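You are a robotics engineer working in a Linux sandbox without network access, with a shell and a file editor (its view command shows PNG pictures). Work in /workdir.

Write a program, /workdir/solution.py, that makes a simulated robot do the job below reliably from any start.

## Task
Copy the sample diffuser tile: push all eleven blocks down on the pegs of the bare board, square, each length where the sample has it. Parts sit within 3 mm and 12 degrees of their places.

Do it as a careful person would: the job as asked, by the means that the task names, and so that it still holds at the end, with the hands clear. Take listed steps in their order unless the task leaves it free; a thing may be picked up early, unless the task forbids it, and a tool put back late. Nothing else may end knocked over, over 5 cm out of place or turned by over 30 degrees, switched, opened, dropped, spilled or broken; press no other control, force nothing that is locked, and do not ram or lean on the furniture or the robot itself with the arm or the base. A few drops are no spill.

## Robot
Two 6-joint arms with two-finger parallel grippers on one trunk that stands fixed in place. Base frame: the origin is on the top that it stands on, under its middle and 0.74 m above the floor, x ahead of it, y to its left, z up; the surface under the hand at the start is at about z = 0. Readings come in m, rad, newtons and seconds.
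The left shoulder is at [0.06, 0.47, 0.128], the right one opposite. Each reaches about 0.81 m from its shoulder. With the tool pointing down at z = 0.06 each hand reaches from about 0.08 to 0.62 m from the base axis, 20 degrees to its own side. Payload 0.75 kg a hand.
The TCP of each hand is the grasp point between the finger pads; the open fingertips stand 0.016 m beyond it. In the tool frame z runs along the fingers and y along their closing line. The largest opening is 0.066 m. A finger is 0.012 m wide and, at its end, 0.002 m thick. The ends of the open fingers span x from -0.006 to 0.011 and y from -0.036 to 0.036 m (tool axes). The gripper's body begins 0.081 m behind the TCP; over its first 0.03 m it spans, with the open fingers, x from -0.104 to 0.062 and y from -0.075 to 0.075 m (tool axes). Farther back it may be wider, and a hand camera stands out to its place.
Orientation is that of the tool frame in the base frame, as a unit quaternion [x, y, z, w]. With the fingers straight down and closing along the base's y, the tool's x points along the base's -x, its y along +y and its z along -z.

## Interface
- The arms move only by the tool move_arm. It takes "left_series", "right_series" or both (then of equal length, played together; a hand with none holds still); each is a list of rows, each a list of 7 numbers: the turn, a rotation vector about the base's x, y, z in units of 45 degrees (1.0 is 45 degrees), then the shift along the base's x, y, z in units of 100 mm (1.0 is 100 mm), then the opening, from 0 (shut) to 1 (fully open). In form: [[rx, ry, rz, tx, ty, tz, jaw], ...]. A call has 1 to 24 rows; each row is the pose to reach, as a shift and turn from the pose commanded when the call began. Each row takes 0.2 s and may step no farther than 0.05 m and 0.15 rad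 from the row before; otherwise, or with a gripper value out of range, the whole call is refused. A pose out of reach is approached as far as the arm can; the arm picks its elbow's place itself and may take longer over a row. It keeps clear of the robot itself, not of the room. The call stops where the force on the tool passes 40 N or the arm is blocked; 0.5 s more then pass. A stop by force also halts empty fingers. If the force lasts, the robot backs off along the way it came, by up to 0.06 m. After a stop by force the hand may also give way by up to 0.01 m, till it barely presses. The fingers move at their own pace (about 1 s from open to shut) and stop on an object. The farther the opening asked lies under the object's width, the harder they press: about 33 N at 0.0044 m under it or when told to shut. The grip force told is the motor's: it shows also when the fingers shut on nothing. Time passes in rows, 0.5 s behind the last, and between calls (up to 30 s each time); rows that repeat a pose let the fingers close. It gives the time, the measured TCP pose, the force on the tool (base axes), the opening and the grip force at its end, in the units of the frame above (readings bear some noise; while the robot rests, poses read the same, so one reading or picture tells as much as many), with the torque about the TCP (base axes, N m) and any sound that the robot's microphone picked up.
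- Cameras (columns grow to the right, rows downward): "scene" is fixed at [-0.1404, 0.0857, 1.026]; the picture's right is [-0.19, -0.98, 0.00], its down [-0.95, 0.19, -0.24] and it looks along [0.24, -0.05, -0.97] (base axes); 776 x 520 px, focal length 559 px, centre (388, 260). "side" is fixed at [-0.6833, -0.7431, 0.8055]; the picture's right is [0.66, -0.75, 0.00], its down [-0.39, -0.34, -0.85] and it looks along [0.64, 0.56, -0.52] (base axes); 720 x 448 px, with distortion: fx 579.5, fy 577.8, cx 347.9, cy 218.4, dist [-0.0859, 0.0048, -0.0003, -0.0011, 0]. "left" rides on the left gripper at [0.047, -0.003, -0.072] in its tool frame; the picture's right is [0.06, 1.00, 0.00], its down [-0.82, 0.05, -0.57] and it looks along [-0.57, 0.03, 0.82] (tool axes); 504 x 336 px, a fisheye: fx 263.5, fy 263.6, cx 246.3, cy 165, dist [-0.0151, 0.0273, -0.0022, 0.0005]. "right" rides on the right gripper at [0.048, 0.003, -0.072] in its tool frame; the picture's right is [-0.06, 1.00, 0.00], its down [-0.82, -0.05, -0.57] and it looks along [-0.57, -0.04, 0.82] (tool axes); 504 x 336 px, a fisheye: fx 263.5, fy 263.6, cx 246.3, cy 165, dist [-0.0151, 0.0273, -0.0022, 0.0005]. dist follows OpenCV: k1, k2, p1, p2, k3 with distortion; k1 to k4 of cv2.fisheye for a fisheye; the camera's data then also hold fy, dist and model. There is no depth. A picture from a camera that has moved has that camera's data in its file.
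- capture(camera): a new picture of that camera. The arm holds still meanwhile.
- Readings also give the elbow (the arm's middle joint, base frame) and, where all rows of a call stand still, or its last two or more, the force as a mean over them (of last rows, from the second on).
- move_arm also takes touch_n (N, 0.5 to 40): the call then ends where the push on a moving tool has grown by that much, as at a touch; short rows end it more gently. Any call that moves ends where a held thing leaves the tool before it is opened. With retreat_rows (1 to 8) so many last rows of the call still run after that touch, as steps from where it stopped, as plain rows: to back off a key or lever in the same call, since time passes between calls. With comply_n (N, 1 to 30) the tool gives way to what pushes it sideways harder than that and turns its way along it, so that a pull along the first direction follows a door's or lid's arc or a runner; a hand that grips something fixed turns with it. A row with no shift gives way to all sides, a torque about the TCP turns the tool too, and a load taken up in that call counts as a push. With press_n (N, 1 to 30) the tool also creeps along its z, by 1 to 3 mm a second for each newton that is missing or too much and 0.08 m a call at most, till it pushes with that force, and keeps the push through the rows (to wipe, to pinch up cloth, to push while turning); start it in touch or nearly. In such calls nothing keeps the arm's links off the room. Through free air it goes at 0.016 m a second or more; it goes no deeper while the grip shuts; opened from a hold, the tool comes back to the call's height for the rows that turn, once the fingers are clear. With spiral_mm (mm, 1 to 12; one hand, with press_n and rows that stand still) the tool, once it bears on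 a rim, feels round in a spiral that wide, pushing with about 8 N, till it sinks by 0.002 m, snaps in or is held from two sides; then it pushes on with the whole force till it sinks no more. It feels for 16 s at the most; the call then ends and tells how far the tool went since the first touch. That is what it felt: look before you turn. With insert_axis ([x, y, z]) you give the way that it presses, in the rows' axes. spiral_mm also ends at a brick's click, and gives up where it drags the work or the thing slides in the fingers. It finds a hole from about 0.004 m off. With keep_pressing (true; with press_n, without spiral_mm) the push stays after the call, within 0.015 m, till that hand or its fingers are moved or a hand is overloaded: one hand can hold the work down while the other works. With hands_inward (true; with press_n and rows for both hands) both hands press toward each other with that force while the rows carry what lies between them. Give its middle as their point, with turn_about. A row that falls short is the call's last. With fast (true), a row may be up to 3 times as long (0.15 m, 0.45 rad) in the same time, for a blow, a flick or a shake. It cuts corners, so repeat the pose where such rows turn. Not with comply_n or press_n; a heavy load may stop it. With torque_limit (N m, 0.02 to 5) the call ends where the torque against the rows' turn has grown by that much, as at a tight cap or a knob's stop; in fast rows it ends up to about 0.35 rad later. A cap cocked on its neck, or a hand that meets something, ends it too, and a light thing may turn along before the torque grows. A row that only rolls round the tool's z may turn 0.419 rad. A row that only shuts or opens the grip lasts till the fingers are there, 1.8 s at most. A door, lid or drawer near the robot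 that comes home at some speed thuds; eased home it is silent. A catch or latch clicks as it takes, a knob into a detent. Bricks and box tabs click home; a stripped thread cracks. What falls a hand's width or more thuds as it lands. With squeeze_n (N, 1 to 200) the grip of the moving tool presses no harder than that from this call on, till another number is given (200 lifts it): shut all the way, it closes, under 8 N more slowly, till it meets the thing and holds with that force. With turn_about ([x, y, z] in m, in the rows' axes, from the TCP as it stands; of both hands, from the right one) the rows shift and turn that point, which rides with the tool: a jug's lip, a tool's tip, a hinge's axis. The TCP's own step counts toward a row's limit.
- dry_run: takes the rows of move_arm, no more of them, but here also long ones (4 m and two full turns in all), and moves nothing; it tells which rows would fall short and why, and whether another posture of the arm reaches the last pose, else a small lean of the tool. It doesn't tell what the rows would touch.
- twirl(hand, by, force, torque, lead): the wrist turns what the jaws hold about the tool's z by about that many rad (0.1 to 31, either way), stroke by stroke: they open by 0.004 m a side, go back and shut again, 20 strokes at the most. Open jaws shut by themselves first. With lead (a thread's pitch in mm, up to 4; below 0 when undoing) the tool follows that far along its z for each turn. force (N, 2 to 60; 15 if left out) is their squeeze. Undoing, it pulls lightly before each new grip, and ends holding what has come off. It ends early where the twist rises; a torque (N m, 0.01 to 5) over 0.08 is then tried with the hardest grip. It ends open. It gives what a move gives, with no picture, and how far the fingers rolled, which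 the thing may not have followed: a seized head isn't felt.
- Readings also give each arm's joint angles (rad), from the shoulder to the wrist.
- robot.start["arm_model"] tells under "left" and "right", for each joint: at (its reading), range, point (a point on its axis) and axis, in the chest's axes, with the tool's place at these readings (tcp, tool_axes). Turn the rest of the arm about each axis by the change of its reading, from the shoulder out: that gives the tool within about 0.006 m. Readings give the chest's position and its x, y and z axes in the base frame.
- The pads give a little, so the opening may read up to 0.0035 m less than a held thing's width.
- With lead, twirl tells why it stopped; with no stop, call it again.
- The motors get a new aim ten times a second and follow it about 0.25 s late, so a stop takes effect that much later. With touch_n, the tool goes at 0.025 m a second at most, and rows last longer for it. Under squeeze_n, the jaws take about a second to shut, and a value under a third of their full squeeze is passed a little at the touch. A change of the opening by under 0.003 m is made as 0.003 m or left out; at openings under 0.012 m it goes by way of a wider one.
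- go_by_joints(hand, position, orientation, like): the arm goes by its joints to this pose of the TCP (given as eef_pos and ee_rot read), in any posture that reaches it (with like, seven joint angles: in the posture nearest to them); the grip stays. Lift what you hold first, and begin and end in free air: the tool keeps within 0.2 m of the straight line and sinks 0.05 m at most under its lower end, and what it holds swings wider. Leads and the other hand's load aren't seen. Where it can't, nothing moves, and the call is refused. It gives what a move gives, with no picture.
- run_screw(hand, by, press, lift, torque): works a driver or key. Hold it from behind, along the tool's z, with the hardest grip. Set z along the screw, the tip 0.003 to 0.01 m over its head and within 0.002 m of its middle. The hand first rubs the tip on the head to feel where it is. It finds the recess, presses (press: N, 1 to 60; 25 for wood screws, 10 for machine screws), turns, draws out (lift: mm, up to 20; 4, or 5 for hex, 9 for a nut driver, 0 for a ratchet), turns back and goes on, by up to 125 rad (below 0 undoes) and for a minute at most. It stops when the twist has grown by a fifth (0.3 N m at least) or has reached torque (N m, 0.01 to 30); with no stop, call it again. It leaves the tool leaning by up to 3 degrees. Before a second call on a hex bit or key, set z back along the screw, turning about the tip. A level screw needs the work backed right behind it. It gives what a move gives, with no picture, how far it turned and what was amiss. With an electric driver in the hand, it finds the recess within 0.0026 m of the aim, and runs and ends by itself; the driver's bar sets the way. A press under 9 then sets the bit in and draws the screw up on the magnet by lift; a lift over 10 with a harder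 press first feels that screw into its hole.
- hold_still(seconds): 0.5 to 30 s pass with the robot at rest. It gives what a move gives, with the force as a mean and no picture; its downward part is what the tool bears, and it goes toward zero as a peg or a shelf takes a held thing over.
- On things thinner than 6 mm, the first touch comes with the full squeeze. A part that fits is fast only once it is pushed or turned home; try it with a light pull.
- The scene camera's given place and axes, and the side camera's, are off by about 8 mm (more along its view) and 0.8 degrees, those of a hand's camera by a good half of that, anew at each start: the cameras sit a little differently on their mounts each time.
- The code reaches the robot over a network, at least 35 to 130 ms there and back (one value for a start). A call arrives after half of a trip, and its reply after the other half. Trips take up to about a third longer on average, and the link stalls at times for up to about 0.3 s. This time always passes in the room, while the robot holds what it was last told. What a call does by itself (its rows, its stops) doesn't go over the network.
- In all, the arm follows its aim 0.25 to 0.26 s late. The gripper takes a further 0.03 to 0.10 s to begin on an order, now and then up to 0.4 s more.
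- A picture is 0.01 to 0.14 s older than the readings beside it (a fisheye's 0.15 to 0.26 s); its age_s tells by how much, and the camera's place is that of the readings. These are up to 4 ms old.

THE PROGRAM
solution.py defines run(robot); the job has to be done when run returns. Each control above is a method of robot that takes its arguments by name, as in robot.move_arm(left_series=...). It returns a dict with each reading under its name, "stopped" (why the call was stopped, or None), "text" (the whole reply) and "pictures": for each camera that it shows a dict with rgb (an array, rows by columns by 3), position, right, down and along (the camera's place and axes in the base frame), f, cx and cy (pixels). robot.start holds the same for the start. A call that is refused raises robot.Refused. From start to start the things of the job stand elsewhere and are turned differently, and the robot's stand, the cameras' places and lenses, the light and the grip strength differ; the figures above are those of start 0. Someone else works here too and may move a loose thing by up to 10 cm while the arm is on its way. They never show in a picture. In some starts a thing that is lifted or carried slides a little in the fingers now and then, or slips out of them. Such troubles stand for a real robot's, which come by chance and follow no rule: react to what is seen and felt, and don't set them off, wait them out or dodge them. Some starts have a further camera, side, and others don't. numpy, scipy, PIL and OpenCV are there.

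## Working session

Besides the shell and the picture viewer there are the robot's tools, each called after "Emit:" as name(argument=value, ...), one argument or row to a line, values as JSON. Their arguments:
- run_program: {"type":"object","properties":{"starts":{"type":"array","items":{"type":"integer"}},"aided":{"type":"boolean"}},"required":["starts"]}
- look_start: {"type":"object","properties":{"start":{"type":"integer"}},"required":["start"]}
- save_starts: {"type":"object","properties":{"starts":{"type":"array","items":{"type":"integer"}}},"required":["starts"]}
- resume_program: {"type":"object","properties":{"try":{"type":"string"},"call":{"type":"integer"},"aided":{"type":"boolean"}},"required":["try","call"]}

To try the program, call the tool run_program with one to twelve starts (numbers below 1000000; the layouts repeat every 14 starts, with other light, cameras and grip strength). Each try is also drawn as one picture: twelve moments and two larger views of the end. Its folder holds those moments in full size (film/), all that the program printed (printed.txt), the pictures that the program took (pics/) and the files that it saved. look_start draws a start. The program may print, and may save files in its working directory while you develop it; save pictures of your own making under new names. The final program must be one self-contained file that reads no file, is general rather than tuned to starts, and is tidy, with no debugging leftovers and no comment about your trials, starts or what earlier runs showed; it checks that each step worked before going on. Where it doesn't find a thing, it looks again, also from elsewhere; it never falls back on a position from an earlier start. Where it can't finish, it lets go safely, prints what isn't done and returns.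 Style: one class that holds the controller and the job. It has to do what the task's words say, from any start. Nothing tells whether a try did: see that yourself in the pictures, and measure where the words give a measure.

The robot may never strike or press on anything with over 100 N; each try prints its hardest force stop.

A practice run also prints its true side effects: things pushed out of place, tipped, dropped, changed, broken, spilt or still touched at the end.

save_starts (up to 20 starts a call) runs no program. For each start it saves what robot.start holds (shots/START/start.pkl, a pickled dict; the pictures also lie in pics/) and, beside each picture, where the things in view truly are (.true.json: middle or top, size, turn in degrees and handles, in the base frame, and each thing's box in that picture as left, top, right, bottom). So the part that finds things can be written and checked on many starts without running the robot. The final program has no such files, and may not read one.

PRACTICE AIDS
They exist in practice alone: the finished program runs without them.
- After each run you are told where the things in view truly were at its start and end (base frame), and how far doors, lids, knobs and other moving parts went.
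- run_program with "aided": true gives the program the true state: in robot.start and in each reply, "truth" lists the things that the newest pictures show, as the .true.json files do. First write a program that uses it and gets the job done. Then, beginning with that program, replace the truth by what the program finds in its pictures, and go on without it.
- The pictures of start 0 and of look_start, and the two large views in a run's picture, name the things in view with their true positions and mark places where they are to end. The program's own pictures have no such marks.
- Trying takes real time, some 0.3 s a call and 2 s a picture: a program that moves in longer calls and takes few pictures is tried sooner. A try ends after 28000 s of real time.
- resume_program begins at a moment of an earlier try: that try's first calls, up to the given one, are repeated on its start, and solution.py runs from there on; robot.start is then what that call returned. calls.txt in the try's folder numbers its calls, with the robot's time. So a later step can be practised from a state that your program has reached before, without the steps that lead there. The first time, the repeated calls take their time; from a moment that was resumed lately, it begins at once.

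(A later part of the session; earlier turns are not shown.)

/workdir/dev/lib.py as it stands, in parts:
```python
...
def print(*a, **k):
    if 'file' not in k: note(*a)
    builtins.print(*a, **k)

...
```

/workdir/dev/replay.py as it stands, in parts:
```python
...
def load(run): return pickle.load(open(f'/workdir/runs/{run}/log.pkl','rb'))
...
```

```bash
cd /workdir; cat src/e_work.py
```

```text
    # --------------------------------------------------------------------------------------- planning

    def rate(self, arm, poses, others, margin, lift):
        """What speaks against each tool pose; infinite if it is out of reach or too near to something."""
        gripper, costs = gripper_points(OPENING), np.full(poses.shape[:-2], np.inf)
        points = apply(poses, gripper)
        clear = (points[..., 2] - relief(others, margin)(points)).min(-1) > 0.002
        if clear.any():
            poses, points = poses[clear], points[clear]
            q, reached = inverse(arm, poses)
            high, reached_high = inverse(arm, raised(poses, lift), q)
            spare = (points[..., 2] - relief(others, margin + 0.008)(points)).min(1)
            near_card = (points[..., 2] < relief(self.sign + self.carton, 0.025)(points)).any(1)
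            own = np.minimum(*[room(arm, raised(poses, height), gripper) for height in (0, lift)])
            stretched = np.maximum(0.8 - np.minimum(q[:, 2], high[:, 2]), 0)
            cramped = np.maximum(np.maximum(q[:, 2] - 2.45, 0.6 - np.minimum(q[:, 4], high[:, 4])), 0)
            tries = sum(strides(gap(poses, T)) < 0.8 for T in arm.tried)
            cost = (4 * stretched + 10 * cramped + 100 * np.maximum(0.055 - own, 0) + 4 * near_card
                    + 200 * np.clip(0.008 - spare, 0, 0.01) + 0.2 * np.abs(q[:, 5]) + 3 * tries)
            usable = reached & reached_high & (stretched < 0.45) & (cramped < 0.3) & (own > 0) & (tries < 3)
            costs[clear] = np.where(usable, cost, np.inf)
        return costs

    def hover(self):
        """How high over its place a block has to be brought to clear the pegs and the seated blocks."""
        return max([LENGTH[body.kind] for body in self.seated.values()] + [PEG_HEIGHT]) + CLEARANCE + SLIDE

    def others(self, body):
        return [other for other in self.bodies() if other is not body]

    def moves(self, body, targets, leans, seating):
        """For each target pose of a block, the ways to get it there, cheapest first."""
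        lift = self.hover() if seating else 0.06
        sets, set_costs = holds_on(body.kind, leans)
        shorts, tips = np.transpose(LOOSER[:1] if seating else LOOSER)
        holds = sets[:, :, None] @ pose(PAD * UP, np.outer(tips, (DEGREE, 0, 0))) @ pose(np.outer(-PAD - shorts, UP))
        pick_margin, margin = (0.005, 0.001) if seating else (0.002, 0.01)
        ways, others = [[] for _ in targets], self.others(body)
        for arm in self.arms:
            picks = self.rate(arm, unrolled(body) @ holds, others, pick_margin, APPROACH) + 400 * shorts + abs(tips) / 4
            picks, looser = picks.min(2) + set_costs[:, None], picks.argmin(2)
            for k in picks.min(1).argsort()[:min(np.isfinite(picks).any(1).sum(), 9)]:
                ends = targets[:, None] @ sets[k]
                costs = picks[k, :, None] + self.rate(arm, ends, others, margin, lift)[:, None]
                for n, i, j in np.argwhere(np.isfinite(costs)):
                    ways[n].append(Record(cost=costs[n, i, j], arm=arm, block=body, hold=holds[k, i, looser[k, i]],
                                          cell=None, end=ends[n, j], target=ends[n, j] @ invert(sets[k, i])))
        return [sorted(options, key=lambda move: move.cost) for options in ways]

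    def open_places(self, body, lying):
        """Poses for a block on open table, and how little they suit."""
        spots = grid(np.arange(0.06, 0.42, 0.03), np.arange(-0.48, 0.49, 0.03), [0]).reshape(-1, 3)
        out = np.min([np.hypot(*(spots - arm.points[0])[:, :2].T) for arm in self.arms], 0)
        reach = 0.04 + lying * LENGTH[body.kind] / 2
        costs = (30 * np.maximum(0.27 - out, 0) + 5 * np.hypot(*(spots - body.T[:3, 3])[:, :2].T)
                 + sum(~vacant(spots, self.others(body), reach + more) for more in (0.015, 0.03))
                 + sum(~vacant(spots, self.sign + self.carton, reach + more) for more in (0.04, 0.08)))
        usable = np.flatnonzero(vacant(spots, self.others(body), reach) & (out > 0.2))
        usable = usable[costs[usable].argsort()[:60]]
        yaws = np.arange(0, 2 * np.pi if lying else np.pi / 2, np.pi / 4)
        places = pose(spots[usable, None], np.outer(yaws, UP)).reshape(-1, 4, 4)
        return places @ laid(body.kind) if lying else places, np.repeat(costs[usable], len(yaws))

    def table_moves(self, body, lying, leans):
        """The best way to each open place, cheapest first."""
        places, costs = self.open_places(body, lying)
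        ways = self.moves(body, places, leans, False)
        return [ways[n][0] for n in sorted(np.flatnonzero(list(map(len, ways))),
                                           key=lambda n: costs[n] + ways[n][0].cost)]

    def open_cells(self, kind):
        return [cell for cell in self.pattern if self.pattern[cell] == kind and cell not in self.seated]

    def seatings(self, body):
        """For each cell that lacks such a block, the ways to seat it there."""
        cells = self.open_cells(body.kind)
        targets = self.board.T @ pose(CELLS[cells])
        usable = vacant(targets[:, :3, 3], [other for other in self.loose if other is not body], 0.022)
        usable &= standing(body) and not body.inverted
        ways = self.moves(body, targets, ALONG, True) if usable.any() else [[]] * len(cells)
        for cell, options in zip(cells, ways):
            for move in options:
                move.cell = cell
        return [options * int(free) for options, free in zip(ways, usable)]

    def turnings(self, body):
        """Ways to stand a lying block up, or to lay one down that stands on its head."""
        return self.table_moves(body, body.inverted, ASLANT) if body.inverted or not standing(body) else []

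    def shifts(self, body):
        """Ways to set a block elsewhere, standing or lying as it does now."""
        return self.table_moves(body, not standing(body), ALONG + STEEP if standing(body) else ACROSS)

    def possible(self, move):
        """Whether the robot agrees that it can make the whole move, even a little lower and nearer to itself."""
        self.make_way(move.arm)
        arm, margin, gripper = move.arm, 0.012 if move.cell is None else 0.002, gripper_points(OPENING)
        ends = np.array([unrolled(move.block) @ move.hold, move.end])
        pick, place = (raised(min(pair, key=lambda T: room(arm, T, gripper)), -margin / 2)
                       for pair in zip(ends, drawn_in(arm, ends, margin)))
        load = apply(invert(move.hold) @ invert(move.block.T), corners(move.block))
        there = self.route(arm, self.tool(arm), raised(ends[0], APPROACH))
        onward = self.route(arm, pick, place, load, move.block)
        try:
            path = self.readings_for(arm, np.concatenate([there, [pick], onward]), 0.01)
        except RuntimeError:
            return False
        poses = forward(arm, path)[0]
        lowest = np.linalg.norm(poses[:, :3, 3] - pick[:3, 3], axis=1).argmin()
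        tightest = room(arm, poses, gripper).argsort()[:6]
        path = path[np.unique(np.r_[np.linspace(0, len(path) - 1, 17).round().astype(int), lowest, tightest])]
        return 'fall short' not in self.robot.dry_run(**self.rows(arm, path + arm.friction[:, 0]))['text']

    def helps(self, move):
        """Whether the block could be seated or turned from where this move leaves it."""
        body, here = move.block, move.block.T
        body.T = move.target
        sequels = sum((ways[:2] for ways in self.seatings(body)), []) + self.turnings(body)[:4]
        helpful = any(map(self.possible, sequels))
        body.T = here
        return helpful

    def clearings(self, body):
        """Moves that take other blocks away from this one and from its cells, the nearest first."""
        spots = np.vstack([middle(body), apply(self.board.T, CELLS[self.open_cells(body.kind)])])

        def distance(T):
            return np.linalg.norm((spots - T[:3, 3])[:, :2], axis=1).min()

        for other in sorted(self.loose, key=lambda other: distance(other.T)):
            if other is not body and distance(other.T) < 0.14:
                yield from [move for move in self.shifts(other) if distance(move.target) > 0.15][:20]

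    def proposals(self, blocks):
        """Moves that seat one of these blocks, then those that turn one, then those that make either possible."""
        ways = [self.seatings(body) for body in blocks]
        for _ in range(60):
            costs = np.array([[options[0].cost if options else 99 for options in row] for row in ways])
            i, j = min(zip(*linear_sum_assignment(costs)), key=lambda pair: costs[pair])
            if ways[i][j]:
                yield ways[i][j].pop(0)
        for body in blocks:
            yield from self.turnings(body)[:20]
        for body in blocks:
            yield from filter(self.helps, filter(self.possible, self.shifts(body)[:100]))
        for body in blocks:
            yield from self.clearings(body)

    def next_move(self):
        """The best move for a block of the shortest length still to be seated; first for one that has fallen."""
        kind = next(filter(self.open_cells, LENGTH))
        blocks = [body for body in self.loose if body.kind == kind]
        if not blocks:
            raise RuntimeError(f'no {kind} block is to be seen')
        fallen = [body for body in blocks if body.tumbled or not vacant(middle(body), [self.board], 0.01)]
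        for group in filter(None, (fallen, [body for body in blocks if body not in fallen])):
            for move in filter(self.possible, self.proposals(group)):
                return move
        self.loose = [body for body in self.loose if body not in blocks]  # to be looked for anew
        raise RuntimeError(f'no {kind} block can be brought to its place')

    # ---------------------------------------------------------------------------------------- the job

    def check_block(self, view, body):
        """Make sure that a block is as the map has it, with its hole away from the hand."""
        if body.seen < (0.8 if body.doubtful else 0.55):
            self.loose.remove(body)
            self.take_stock(view)
            raise RuntimeError(f'the {body.kind} block is not as it was')
        if not body.inverted and hole_shade(view, body) > 0.2:
            body.inverted = True
            settle(body, body.T)
            raise RuntimeError(f'the {body.kind} block is the wrong way round')

    def check_tile(self, view, latest=None):
        """Make sure that no seated block stands turned, nor the latest perched; else it counts as loose again."""
        tile = self.tile()
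        seen = [body.seen for body in tile]

        def amiss(body):
            T = invert(self.board.T) @ body.T
            return abs(wrapped(yaw_of(T))) > 5 * DEGREE or T[2, 3] > PLATE[2] + 0.004

        def merit(trial, others):
            freedom = spread(0.001, 0.002 * (trial.T[2, 3] > PLATE[2] + 0.004), 1, 10)
            return fit(view, others + [trial], [([trial], middle(trial), freedom)]).found.sum()

        for index, (cell, body) in enumerate(self.seated.items(), 1):
            free = all(LENGTH[other.kind] <= LENGTH[body.kind] for other, _ in self.neighbours(cell, 1.2))
            if free and (seen[index] < 0.7 or amiss(body)) and (view.edges.owner == index).sum() > 80:
                trials = [block(body.kind, body.T @ pose(rise * UP, yaw * DEGREE * UP))
                          for rise in {0, PEG_HEIGHT * (body is latest)} for yaw in (0, 22, 45, 68)]
                best = max(trials, key=lambda trial: merit(trial, tile[:index] + tile[index + 1:] + self.loose))
                if best.seen > 0.75 and amiss(best):
                    del self.seated[cell]
                    self.board.pegs.append(cell)
                    self.loose.append(best)
                    raise RuntimeError(f'a {body.kind} block is not square and down')

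    def neighbours(self, cell, reach):
        """The seated blocks within so many widths of a cell, and the way to each."""
        return [(body, (CELLS[other] - CELLS[cell])[:2]) for other, body in self.seated.items()
                if other != cell and np.linalg.norm(CELLS[other] - CELLS[cell]) < reach * SIDE]

    def find_hole(self, arm, body):
        """Look at one end of a lying block, to learn which end is drilled."""
        body.hole_unknown, options = False, []
        for end, turn in itertools.product((body.T, other_end(body)), (-0.7, 0, 0.7)):
            x, y = end[:2, 2] / np.hypot(*end[:2, 2])
            place = apply(end, [LENGTH[body.kind] * UP])[0] + (0.07 * x, 0.07 * y, 0.1)
            T = pose(place, (np.arctan2(-y, -x) + turn) * UP) @ DOWN
            options.append((self.rate(arm, T[None], self.bodies(), 0.01, 0)[0] + abs(turn) - 5 * end[2, 2], end, T))
        cost, end, T = min(options, key=lambda option: option[0])
        if np.isfinite(cost):
            body.T = end
            arm.tried.append(T)
            self.travel(arm, T)
            self.check_block(self.look(arm), body)

    def pick(self, arm, body, hold):
        """Grip a block, with the tool at the given pose in the block's frame."""
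        arm.jaw = OPENING / FULL_OPENING
        arm.tried.append(unrolled(body) @ hold)
        self.travel(arm, raised(arm.tried[-1], APPROACH))
        for _ in range(8):
            self.check_block(self.look(arm), body)
            goal = unrolled(body) @ hold
            error = gap(self.tool(arm), goal)
            off, tilt = np.linalg.norm(error[:2]), np.linalg.norm(error[3:])
            if off < 0.002 and abs(error[2]) < 0.0015 and tilt < 1.5 * DEGREE:
                break
            if error[2] < 0.006:
                self.nudge(arm, goal, goal[:3, 3], spread(0.001, 0.0007, 0.7, 0.7))
            else:
                ready = error[2] < 0.04 and off < 0.005 and tilt < 4 * DEGREE
                self.glide(arm, raised(goal, 0 if ready else 0.03))
        if off > 0.005 or abs(error[2]) > 0.004:
            raise RuntimeError(f'the hand does not get round the {body.kind} block')
        self.set_opening(arm, 0)
        if abs(arm.opening - SIDE) > 0.004:
            self.set_opening(arm, OPENING)
            body.doubtful = True
            raise RuntimeError(f'the grip on the {body.kind} block failed')
        self.loose.remove(body)
        arm.held, arm.grip = body, between_pads(invert(self.tool(arm)) @ body.T)

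    def let_go(self, arm):
        """Open the fingers and draw them up, off the block."""
        arm.held = None
        self.set_opening(arm, OPENING)
        self.glide(arm, raised(self.tool(arm), 0.05))

    def put_down(self, arm, target):
        """Set the held block on the table."""
        body = arm.held
        arm.tried.append(target @ invert(arm.grip))
        self.travel(arm, raised(target, 0.035) @ invert(arm.grip))
        for height in (0.01, -0.005):
            self.look(arm)
            self.follow(arm, self.readings_for(arm, (raised(target, height) @ invert(arm.grip))[None]), height > 0)
        self.loose.append(body)
        settle(body, target)
        body.doubtful, body.tumbled = True, False
        self.let_go(arm)
        self.look(arm)

    def put_aside(self, arm):
        """Set the held block on open table, standing if its hold allows that."""
        arm.held.T, options = self.tool(arm) @ arm.grip, []
        for lying in (False, True):
            places, costs = self.open_places(arm.held, lying)
            places = (places[:, None] @ QUARTERS).reshape(-1, 4, 4)
            poses = places @ invert(arm.grip)
            costs = np.repeat(costs, 4) + 10 * lying + self.rate(arm, poses, self.bodies(), 0.01, 0.05)
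            options += zip(costs + np.linalg.norm(gap(poses, self.tool(arm))[:, 3:], axis=1), places)
        cost, target = min(options, key=lambda pair: pair[0], default=(np.inf, None))
        if np.isinf(cost):
            raise RuntimeError('there is no room to put the block down')
        self.put_down(arm, target)

    def offset(self, arm, cell):
        """The held block's place and tilt, and its turn from square, as seen from a cell."""
        T = invert(self.board.T @ pose(CELLS[cell])) @ self.tool(arm) @ arm.grip
        return Record(place=T[:2, 3], height=T[2, 3], tilt=np.linalg.norm(T[:2, 2]), yaw=wrapped(yaw_of(T)), T=T)

    def sight(self, arm, cell):
        """The offset after a new look."""
        view = self.look(arm)
        if view.tile_match < 0.55:
            raise RuntimeError('the board is not where it was')
        self.check_tile(view)
        now = self.offset(arm, cell)
        if arm.held.seen < 0.35 or now.tilt > 12 * DEGREE or self.tool(arm)[2, 2] > -0.7:
            raise RuntimeError('the block has shifted in the fingers')
        return now

    def steer(self, arm, cell, height, place=(0, 0), free=True):
        """Move the held block's foot to this height and place over a cell, upright and square."""
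        now = self.offset(arm, cell)
        goal = self.board.T @ pose(CELLS[cell] + (*place, height), (yaw_of(now.T) - now.yaw) * UP)
        foot = (self.tool(arm) @ arm.grip)[:3, 3]
        self.nudge(arm, goal @ invert(arm.grip), foot, spread(0.0004, 0.001, 0.6, 0.3), free)

    def lower(self, arm, cell):
        """Bring the held block down past the tops of its neighbours and of its peg, lined up above each."""
        near = [(LENGTH[body.kind], way) for body, way in self.neighbours(cell, 1.6)]
        push, stalls, lowest = 0, 0, np.inf
        while stalls < 14:
            now = self.sight(arm, cell)
            if now.height < PEG_HEIGHT - 0.003:
                return now
            gate = max([top for top, _ in near if top < now.height + 0.002] + [PEG_HEIGHT])
            step = 0.014 if any(top > gate for top, _ in near) else 0.06
            sides = np.array([np.sign(way) for top, way in near if top >= gate > PEG_HEIGHT] + [(0, 0)])
            place = -0.001 * (sides.max(0) + sides.min(0))
            above, off = now.height - gate, np.linalg.norm(now.place - place)
            if now.height < lowest - 0.002:
                stalls, lowest = 0, now.height
            else:
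                stalls += 5 if lowest > gate + 0.006 else 1
            square = max(abs(now.yaw) / 1.1, now.tilt / 2) < (1 + stalls / 14) * DEGREE
            if above > 0.006:
                push = 0
                self.steer(arm, cell, max(now.height - step, gate + 0.003), place)
            elif push < 0.012 and (above < -0.0015 or square and off < (0.0012 if push else 0.002)):
                push += 0.005
                self.steer(arm, cell, gate - push, place, False)
            else:
                push = 0
                self.steer(arm, cell, gate + 0.003, place)
        raise RuntimeError('the block does not find its peg')

    def press_home(self, arm, cell):
        """Push the held block down on its peg till it stands on the board."""
        for _ in range(3):
            now = self.lower(arm, cell)
            for push in (0.012, 0.02):
                if np.linalg.norm(now.place) < 0.003:
                    self.steer(arm, cell, -push, now.place, False)
                    now = self.sight(arm, cell)
                    if now.height < 0.001 and np.linalg.norm(now.place) < 0.003:
                        return self.reset_aim(arm)
            self.steer(arm, cell, PEG_HEIGHT + 0.003, now.place)
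        raise RuntimeError('the block does not go down on its peg')

    def seat(self, arm, cell, target):
        """Put the held block on a cell's peg, square, and see that it stays down when it is let go."""
        body = arm.held
        arm.tried.append(target @ invert(arm.grip))
        self.travel(arm, raised(target, self.hover()) @ invert(arm.grip))
        self.press_home(arm, cell)
        for _ in range(3):
            if abs(self.offset(arm, cell).yaw) < 0.8 * DEGREE:
                break
            self.steer(arm, cell, 0, self.offset(arm, cell).place, False)
            self.look(arm)
        body.T = self.tool(arm) @ arm.grip
        self.seated[cell] = body
        self.board.pegs.remove(cell)
        self.let_go(arm)
        self.check_tile(self.look(arm), body)

    def clear_hands(self):
        """Take the hands from where they start, over the things, to where they hide nothing."""
        for arm in self.arms:
            self.reset_aim(arm)
            here = self.tool(arm)
            way = [pose((0.24, here[1, 3] + 0.03 * arm.side, 0.25)) @ DOWN, rest_pose(arm)]
            lifted = raised(here, max(0.245 - here[2, 3], 0))
            self.glide(arm, *[lifted] * int(inverse(arm, lifted[None])[1][0]), *way)

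    def lift_hands(self):
        """Lift the hands off what is under them; aslant, away from the robot's body, if they keep falling short."""
        for arm in self.arms:
            here, aside = self.tool(arm), [-0.03, 0, 0.03] if arm.balks > 1 else [0]
            if here[2, 3] < 0.15 or arm.balks > 1:
                ways = pose(grid(aside, aside, [0.05]).reshape(-1, 3)) @ here
                self.glide(arm, ways[room(arm, ways, gripper_points(OPENING)).argmax()])

    def empty_hands(self):
        for arm in self.arms:
            if arm.held:
                self.put_aside(arm)

    def recover(self):
        """Bring the map up to date and put down what a hand still holds."""
        self.lift_hands()
        for view in self.overviews():
            if self.find_board(view):
                self.take_stock(view)
                return self.empty_hands()
        raise RuntimeError('the board is not to be seen')

    def advance(self):
        """Move one block: onto its peg if that can be done, else a stage nearer to that."""
        move = self.next_move()
        if move.block.hole_unknown:
            return self.find_hole(move.arm, move.block)
        self.pick(move.arm, move.block, move.hold)
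        if move.cell is None:
            self.put_down(move.arm, move.target)
        else:
            self.seat(move.arm, move.cell, move.target)

    def attempt(self, *steps):
        """Take steps until one fails. Returns whether all of them worked."""
        try:
            for step in steps:
                step()
        except (RuntimeError, self.robot.Refused) as trouble:
            print('Trouble:', trouble)
            return False
        return True

    def build(self):
        self.attempt(self.clear_hands)
        if not any(self.attempt(self.survey, self.search) for _ in range(3)):
            print('Not done: the board and the sample could not be made out.')
        else:
            failures = 0
            for _ in range(80):
                if len(self.seated) < len(self.pattern) and failures < 8:
                    worked = self.attempt(*[self.recover, self.search] * (failures > 0), self.advance)
                    failures = 0 if worked else failures + 1
            for kind in filter(self.open_cells, LENGTH):
                print(f'Not done: {len(self.open_cells(kind))} {kind} still to be seated.')
        any(self.attempt(self.lift_hands, self.empty_hands, self.make_way) for _ in range(3))


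def run(robot):
    TileBuilder(robot).build()
```

```bash
cd /workdir; cat tmp/t95.py; cat dev/replay.py; cat dev/ed.py; cat dev/brief.sh; cat dev/verify.py; ls shots | tr '\n' ' '
```

```text
import sys,json; sys.path.insert(0,'/workdir/dev')
from replay import *
def pic(path):
    d=json.load(open(path+'.json')); d['rgb']=cv2.imread(path+'.png')[...,::-1].copy(); return d
P=pic('runs/049_start205/pics/006_scene'); builtins.print({k:v for k,v in P.items() if k!='rgb'})
v=make_view(P,camera_pose(P))
for s,T in footprints(v,'beige',PLATE,[],4,0.003): builtins.print(round(float(s),2),T[:2,3],np.degrees(yaw_of(T)))
s,T=footprints(v,'beige',PLATE,[],1,0.003)[0]
b=box('beige',PLATE,T); e=fit(v,[b],[([b],middle(b),spread(.005,yaw=5))]); builtins.print('seen',b.seen,b.T[:2,3],np.degrees(yaw_of(b.T)))
S=find_sample(v,[b]); builtins.print(S[0].T[:2,3],[x.kind for x in S[1:]])
im=draw(v,[b]+S)
ims=[cv2.imread(f'runs/049_start205/pics/{n}.png') for n in ('009_left','013_right','016_right')]
W=np.zeros((1040+336,1552,3),np.uint8); W[:1040]=im
for i,x in enumerate(ims): W[1040:,504*i:504*i+504]=x
cv2.imwrite('tmp/v.png',W)
"""replay.py RUNGLOB [every] : redo logged looks with the present code"""
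import sys,glob,pickle,os
sys.path.insert(0,'/workdir/dev')
from lib import *
class Fake:
    class Refused(Exception): pass
    def __init__(s,D,n): s.start=D['log'][0][2]; s.rep=D['log'][n][2]
    def capture(s,camera): return s.rep
def restore(D,n,cls=TileBuilder):
    j=cls.__new__(cls); st=unplain(D['states'][n]); st.pop('aimed',None)
    vars(j).update(st); j.robot=Fake(D,n)
    for a in j.arms:
        for k,v in dict(tried=[]).items():
            if not hasattr(a,k): setattr(a,k,v)
    for b in j.tile()+j.loose+[a.held for a in j.arms if a.held]:
        if not hasattr(b,'tumbled'): b.tumbled=False
    arm=[a for a in j.arms if a.name==D['log'][n][1]['camera']][0]
    return j,arm
def load(run): return pickle.load(open(f'/workdir/runs/{run}/log.pkl','rb'))
def one(run,every):
    D=load(run); out=[]
    for n in sorted(D['states'])[2::every]:
        if n>=len(D['log']): continue
        j,arm=restore(D,n); v=j.look(arm)
        out.append((run,n,v.match,v.tile_match,int((v.edges.owner<len(j.tile())).sum()),invert(j.board.T)@v.T,arm.held.seen if arm.held else -1,None if not arm.held else arm.grip.copy()))
    return out
if __name__=='__main__':
    from multiprocessing import Pool
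    cv2.setNumThreads(1)
    runs=[os.path.basename(p) for p in sorted(glob.glob('/workdir/runs/'+sys.argv[1]))]
    with Pool(2) as p: R=sum(p.starmap(one,[(r,int(sys.argv[2])) for r in runs]),[])
    pickle.dump(R,open('/workdir/tmp/%s.pkl'%sys.argv[3],'wb'))
    m=np.array([r[2:5] for r in R]); print(len(R),'match',np.percentile(m[:,0],[0,1,5,25,50]),'tile',np.percentile(m[m[:,2]>60,1],[0,1,5,25,50]))
def sub(path, old, new):
    path = '/workdir/' + path
    s = open(path).read()
    assert s.count(old) == 1, (path, old[:80], s.count(old))
    open(path, 'w').write(s.replace(old, new))
def cut(path, a, b, new):
    path = '/workdir/' + path
    s = open(path).read()
    i = s.index(a); j = s.index(b, i) if b else len(s)
    open(path, 'w').write(s[:i] + new + s[j:])
#!/bin/bash
# brief.sh RUN [from to]: the trace without the routine lines
grep -v "steer\|^[0-9]* [lr] m .* off \|seated .* friction" /workdir/runs/$1/trace.txt | sed 's/ E \[[^]]*\]//; s/  */ /g; s/stopped in row/row/; s/; the commanded pose.*//' | awk '/ stock /{n=split($0,a,"\\), \\("); s=$1" stock "n":"; for(i=1;i<=n;i++) if(i==n||a[i]~/[-*]'"'"'/) s=s" "a[i]; print s; next}{print}' | sed -n "${2:-1},${3:-999}p" | cut -c1-${4:-170}
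import sys, numpy as np
# each line: start, board x y yaw, then 11 x (x y z yaw) in the order of the reply
KINDS = 'orange beige teal beige beige brown teal teal beige brown orange'.split()
L = {'beige': .030, 'orange': .055, 'teal': .080, 'brown': .105}
PAT = 'teal beige brown orange beige brown none teal orange beige teal beige'.split()
CELLS = np.array([(0.038*i, 0.038*j) for i in (1,0,-1) for j in (1.5,.5,-.5,-1.5)])
for line in open(sys.argv[1]):
    v = [float(t) for t in line.replace(';',' ').split()]
    if not v: continue
    s, bx, by, byaw = v[:4]; B = np.array(v[4:]).reshape(11,4)
    a = np.radians(byaw+90); R = np.array([[np.cos(a),-np.sin(a)],[np.sin(a),np.cos(a)]])
    P = (B[:,:2]-(bx,by))@R
    d = np.linalg.norm(P[:,None]-CELLS,axis=2); c = d.argmin(1)
    ok = [PAT[i] for i in c]==KINDS and len(set(c))==11
    dz = max(abs(B[i,2]-0.018-L[k]/2) for i,k in enumerate(KINDS))
    dy = np.abs((B[:,3]-byaw+45)%90-45).max()
    print(int(s), 'pattern', ok, 'worst xy %.1f mm, z %.1f mm, turn %.0f deg'%(1e3*d.min(1).max(),1e3*dz,dy))
0 1 10 107 11 12 13 14 15 16 17 18 19 2 20 205 21 22 23 24 25 26 27 28 29 3 30 300 301 302 303 304 305 306 307 308 309 31 310 311 312 313 314 315 316 317 318 319 32 320 321 322 323 324 325 326 327 328 329 33 330 331 332 333 334 335 336 337 338 339 34 340 341 342 343 344 345 346 347 348 349 35 350 351 352 353 354 355 356 357 358 359 36 360 361 362 363 364 365 366 367 368 369 37 370 371 372 373 374 375 376 377 378 379 38 380 381 382 383 384 385 386 387 388 389 39 390 391 392 393 394 395 396 397 398 399 4 40 41 42 43 44 45 46 47 48 49 5 50 51 52 53 6 7 8 9 
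```

```bash
cd /workdir; cat > tmp/t96.py <<'E'
import pickle,glob,os,numpy as np,json
rows=[]
for d in sorted(glob.glob('shots/*'),key=lambda p:int(os.path.basename(p))):
    n=int(os.path.basename(d))
    s=pickle.load(open(d+'/start.pkl','rb'))
    p=s['pictures']['scene']
    rows.append((n,*p['position'],p['f'],p['rgb'].shape[1],p['rgb'].shape[0],'side' in s['pictures']))
R=np.array(rows,float)
np.save('tmp/cams.npy',R)
print(len(R)); 
for i,nm in enumerate('x y z f w h side'.split()): print(nm,np.percentile(R[:,i+1],[0,5,25,50,75,95,100]).round(3))
# sort by x/z slope
k=np.argsort(R[:,1])
for r in R[k][:30]: print(int(r[0]),int(r[0])%14,r[1:4].round(3),int(r[4]),int(r[7]))
E
python3 tmp/t96.py; ls shots/300 shots/300/pics; cat shots/300/pics/*scene.true.json | head -c 2500
```

```text
156
x [-0.373 -0.194 -0.107 -0.05   0.035  0.151  0.322]
y [-0.314 -0.226 -0.091  0.02   0.12   0.218  0.382]
z [0.632 0.946 0.989 1.026 1.058 1.342 1.406]
f [290.6  414.2  515.95 575.15 637.7  714.3  714.3 ]
w [776. 776. 776. 776. 776. 776. 776.]
h [520. 520. 520. 520. 520. 520. 520.]
side [1. 1. 1. 1. 1. 1. 1.]
205 9 [-0.373 -0.042  1.323] 714 1
23 9 [-0.372 -0.049  1.323] 714 1
331 9 [-0.335  0.016  1.338] 714 1
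342 6 [-0.286 -0.026  1.341] 714 1
345 9 [-0.221 -0.261  1.352] 714 1
343 7 [-0.214 -0.229  1.326] 714 1
394 2 [-0.203 -0.018  1.37 ] 714 1
336 0 [-0.202  0.135  1.397] 714 1
397 5 [-0.192  0.031  1.346] 714 1
3 3 [-0.185  0.282  1.299] 714 1
367 3 [-0.184  0.133  1.32 ] 714 1
302 8 [-0.179 -0.04   0.942] 529 1
399 7 [-0.177  0.207  1.333] 714 1
363 13 [-0.177  0.034  1.406] 714 1
324 2 [-0.161 -0.101  1.104] 620 1
30 2 [-0.158 -0.004  1.353] 714 1
300 6 [-0.158 -0.18   1.007] 629 1
19 5 [-0.148 -0.027  0.989] 591 1
356 6 [-0.148 -0.146  1.016] 633 1
20 6 [-0.148 -0.203  1.006] 622 1
7 7 [-0.144 -0.131  0.989] 634 1
378 0 [-0.144  0.382  1.321] 714 1
8 8 [-0.14   0.008  0.956] 557 1
0 0 [-0.14   0.086  1.026] 558 1
304 10 [-0.136  0.114  0.947] 616 1
385 7 [-0.135 -0.009  1.   ] 712 1
352 2 [-0.126 -0.113  1.089] 636 1
316 8 [-0.126  0.102  0.95 ] 667 1
333 11 [-0.125  0.054  0.976] 614 1
18 4 [-0.125  0.03   0.996] 640 1
shots/300:
pics
start.pkl

shots/300/pics:
000_left.json
000_left.png
000_left.true.json
000_right.json
000_right.png
000_right.true.json
000_scene.json
000_scene.png
000_scene.true.json
000_side.json
000_side.png
000_side.true.json
{"time_s": 0.0, "things": [{"name": "pegged diffuser board", "centre": [0.156, -0.073, 0.015], "size": [0.176, 0.138, 0.03], "yaw": -75.0, "tilt": 0, "foot_top_z": [0.0, 0.03], "box": [340, 237, 457, 333]}, {"name": "medium diffuser block", "centre": [0.004, 0.15, 0.028], "size": [0.036, 0.036, 0.055], "yaw": -88.0, "tilt": 0, "foot_top_z": [0.0, 0.055], "box": [216, 293, 253, 329]}, {"name": "short diffuser block", "centre": [0.047, -0.264, 0.015], "size": [0.036, 0.036, 0.03], "yaw": -69.0, "tilt": 0, "foot_top_z": [0.0, 0.03], "box": [473, 377, 500, 404]}, {"name": "long diffuser block", "centre": [0.137, -0.25, 0.04], "size":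 [0.036, 0.036, 0.08], "yaw": -99.0, "tilt": 0, "foot_top_z": [0.0, 0.08], "box": [481, 309, 520, 352]}, {"name": "short diffuser block", "centre": [0.095, 0.308, 0.015], "size": [0.036, 0.036, 0.03], "yaw": -84.0, "tilt": 0, "foot_top_z": [0.0, 0.03], "box": [162, 215, 195, 246]}, {"name": "short diffuser block", "centre": [0.187, -0.325, 0.015], "size": [0.036, 0.036, 0.03], "yaw": -125.0, "tilt": 0, "foot_top_z": [0.0, 0.03], "box": [534, 307, 569, 341]}, {"name": "extra long diffuser block", "centre": [0.032, 0.095, 0.053], "size": [0.036, 0.036, 0.105], "yaw": -82.0, "tilt": 0, "foot_top_z": [0.0, 0.105], "box": [249, 281, 290, 326]}, {"name": "long diffuser block", "centre": [0.123, 0.204, 0.04], "size": [0.036, 0.036, 0.08], "yaw": -48.0, "tilt": 0, "foot_top_z": [0.0, 0.08], "box": [218, 211, 255, 254]}, {"name": "long diffuser block", "centre": [-0.019, -0.224, 0.04], "size": [0.036, 0.036, 0.08], "yaw": -72.0, "tilt": 0, "foot_top_z": [0.0, 0.08], "box": [434, 401, 464, 434]}, {"name": "short diffuser block", "centre": [0.183, 0.273, 0.015], "size": [0.036, 0.036, 0.03], "yaw": -46.0, "tilt": 0, "foot_top_z": [0.0, 0.03], "box": [207, 179, 236, 210]}, {"name": "extra long diffuser block", "centre": [0.312, -0.171, 0.053], "size": [0.036, 0.036, 0.105], "yaw": -92.0, "tilt": 0, "foot_top_z": [0.0, 0.105], "box": [473, 188, 511, 241]}, {"name": "medium diffuser block", "centre": [0.222, -0.239, 0.028], "size": [0.036, 0.036, 0.055], "yaw": -65.0, "tilt": 0, "foot_top_z": [0.0, 0.055], "box": [495, 267, 525, 299]}, {"name": "sample diffuser tile", "centre": [0.407, 0.076, 0.062], "size": [0.176, 0.138, 0.123], "yaw": -54.0, "tilt": 0, "foot_top_z": [0.0, 0.123], "box": [322, 65, 433, 177]}, {"name": "sample sign", "centre": [0.402, -0.324, 0.107], "size": [0.22, 0.153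, 0.213], "yaw": -88.0, "tilt": 0, "foot_top_z": [0.0, 0.2
```

View /workdir/runs/049_start205/pics/006_scene.png

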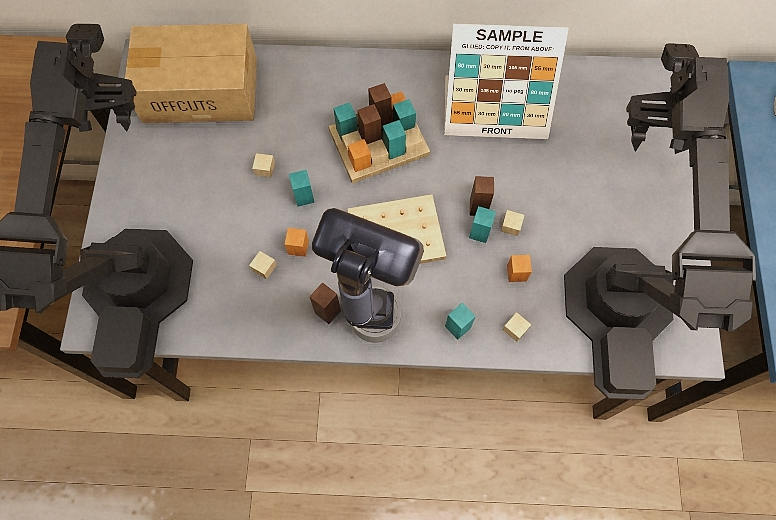

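```bash
cd /workdir; cat > tmp/t97.py <<'E'
import numpy as np,cv2,sys
R=np.load('tmp/cams.npy')
print('low'); 
for r in R[np.argsort(R[:,3])][:10]: print(int(r[0]),int(r[0])%14,r[1:4].round(3),int(r[4]))
print('front');
for r in R[np.argsort(-R[:,1])][:8]: print(int(r[0]),int(r[0])%14,r[1:4].round(3),int(r[4]))
print('high',(R[:,3]>1.2).sum())
for r in R[R[:,3]>1.2]: print(int(r[0]),int(r[0])%14,r[1:4].round(3),int(r[4]))
E
python3 tmp/t97.py
cat > tmp/sheet.py <<'E'
import sys,cv2,numpy as np
ns=sys.argv[1:]
ims=[]
for n in ns:
    im=cv2.imread(f'shots/{n}/pics/000_scene.png'); im=cv2.resize(im,(582,390),interpolation=cv2.INTER_AREA); cv2.putText(im,n,(5,25),0,0.8,(0,0,255),2); ims.append(im)
while len(ims)%3: ims.append(0*ims[0])
cv2.imwrite('tmp/v.png',np.vstack([np.hstack(ims[i:i+3]) for i in range(0,len(ims),3)]))
E
python3 tmp/sheet.py 23 331 342 345 343 394
```

```text
low
369 5 [-0.101 -0.004  0.632] 386
43 1 [-0.099 -0.006  0.634] 307
323 1 [-0.099 -0.005  0.634] 290
309 1 [-0.1   -0.015  0.634] 398
50 8 [-0.097 -0.009  0.635] 354
339 3 [-0.096 -0.001  0.636] 337
372 8 [-0.09  -0.002  0.64 ] 374
302 8 [-0.179 -0.04   0.942] 529
304 10 [-0.136  0.114  0.947] 616
316 8 [-0.126  0.102  0.95 ] 667
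front
306 12 [0.322 0.017 1.023] 480
42 0 [0.248 0.21  1.027] 622
379 1 [0.214 0.152 0.999] 517
307 13 [0.199 0.296 1.022] 554
386 8 [0.199 0.182 0.974] 627
349 13 [ 0.186 -0.061  1.087] 530
376 12 [0.184 0.215 1.058] 632
22 8 [0.152 0.209 0.968] 644
high 18
3 3 [-0.185  0.282  1.299] 714
23 9 [-0.372 -0.049  1.323] 714
25 11 [-0.026  0.069  1.404] 714
27 13 [-0.108  0.207  1.404] 714
30 2 [-0.158 -0.004  1.353] 714
205 9 [-0.373 -0.042  1.323] 714
325 3 [-0.04   0.305  1.308] 714
331 9 [-0.335  0.016  1.338] 714
336 0 [-0.202  0.135  1.397] 714
342 6 [-0.286 -0.026  1.341] 714
343 7 [-0.214 -0.229  1.326] 714
345 9 [-0.221 -0.261  1.352] 714
363 13 [-0.177  0.034  1.406] 714
367 3 [-0.184  0.133  1.32 ] 714
378 0 [-0.144  0.382  1.321] 714
394 2 [-0.203 -0.018  1.37 ] 714
397 5 [-0.192  0.031  1.346] 714
399 7 [-0.177  0.207  1.333] 714
```

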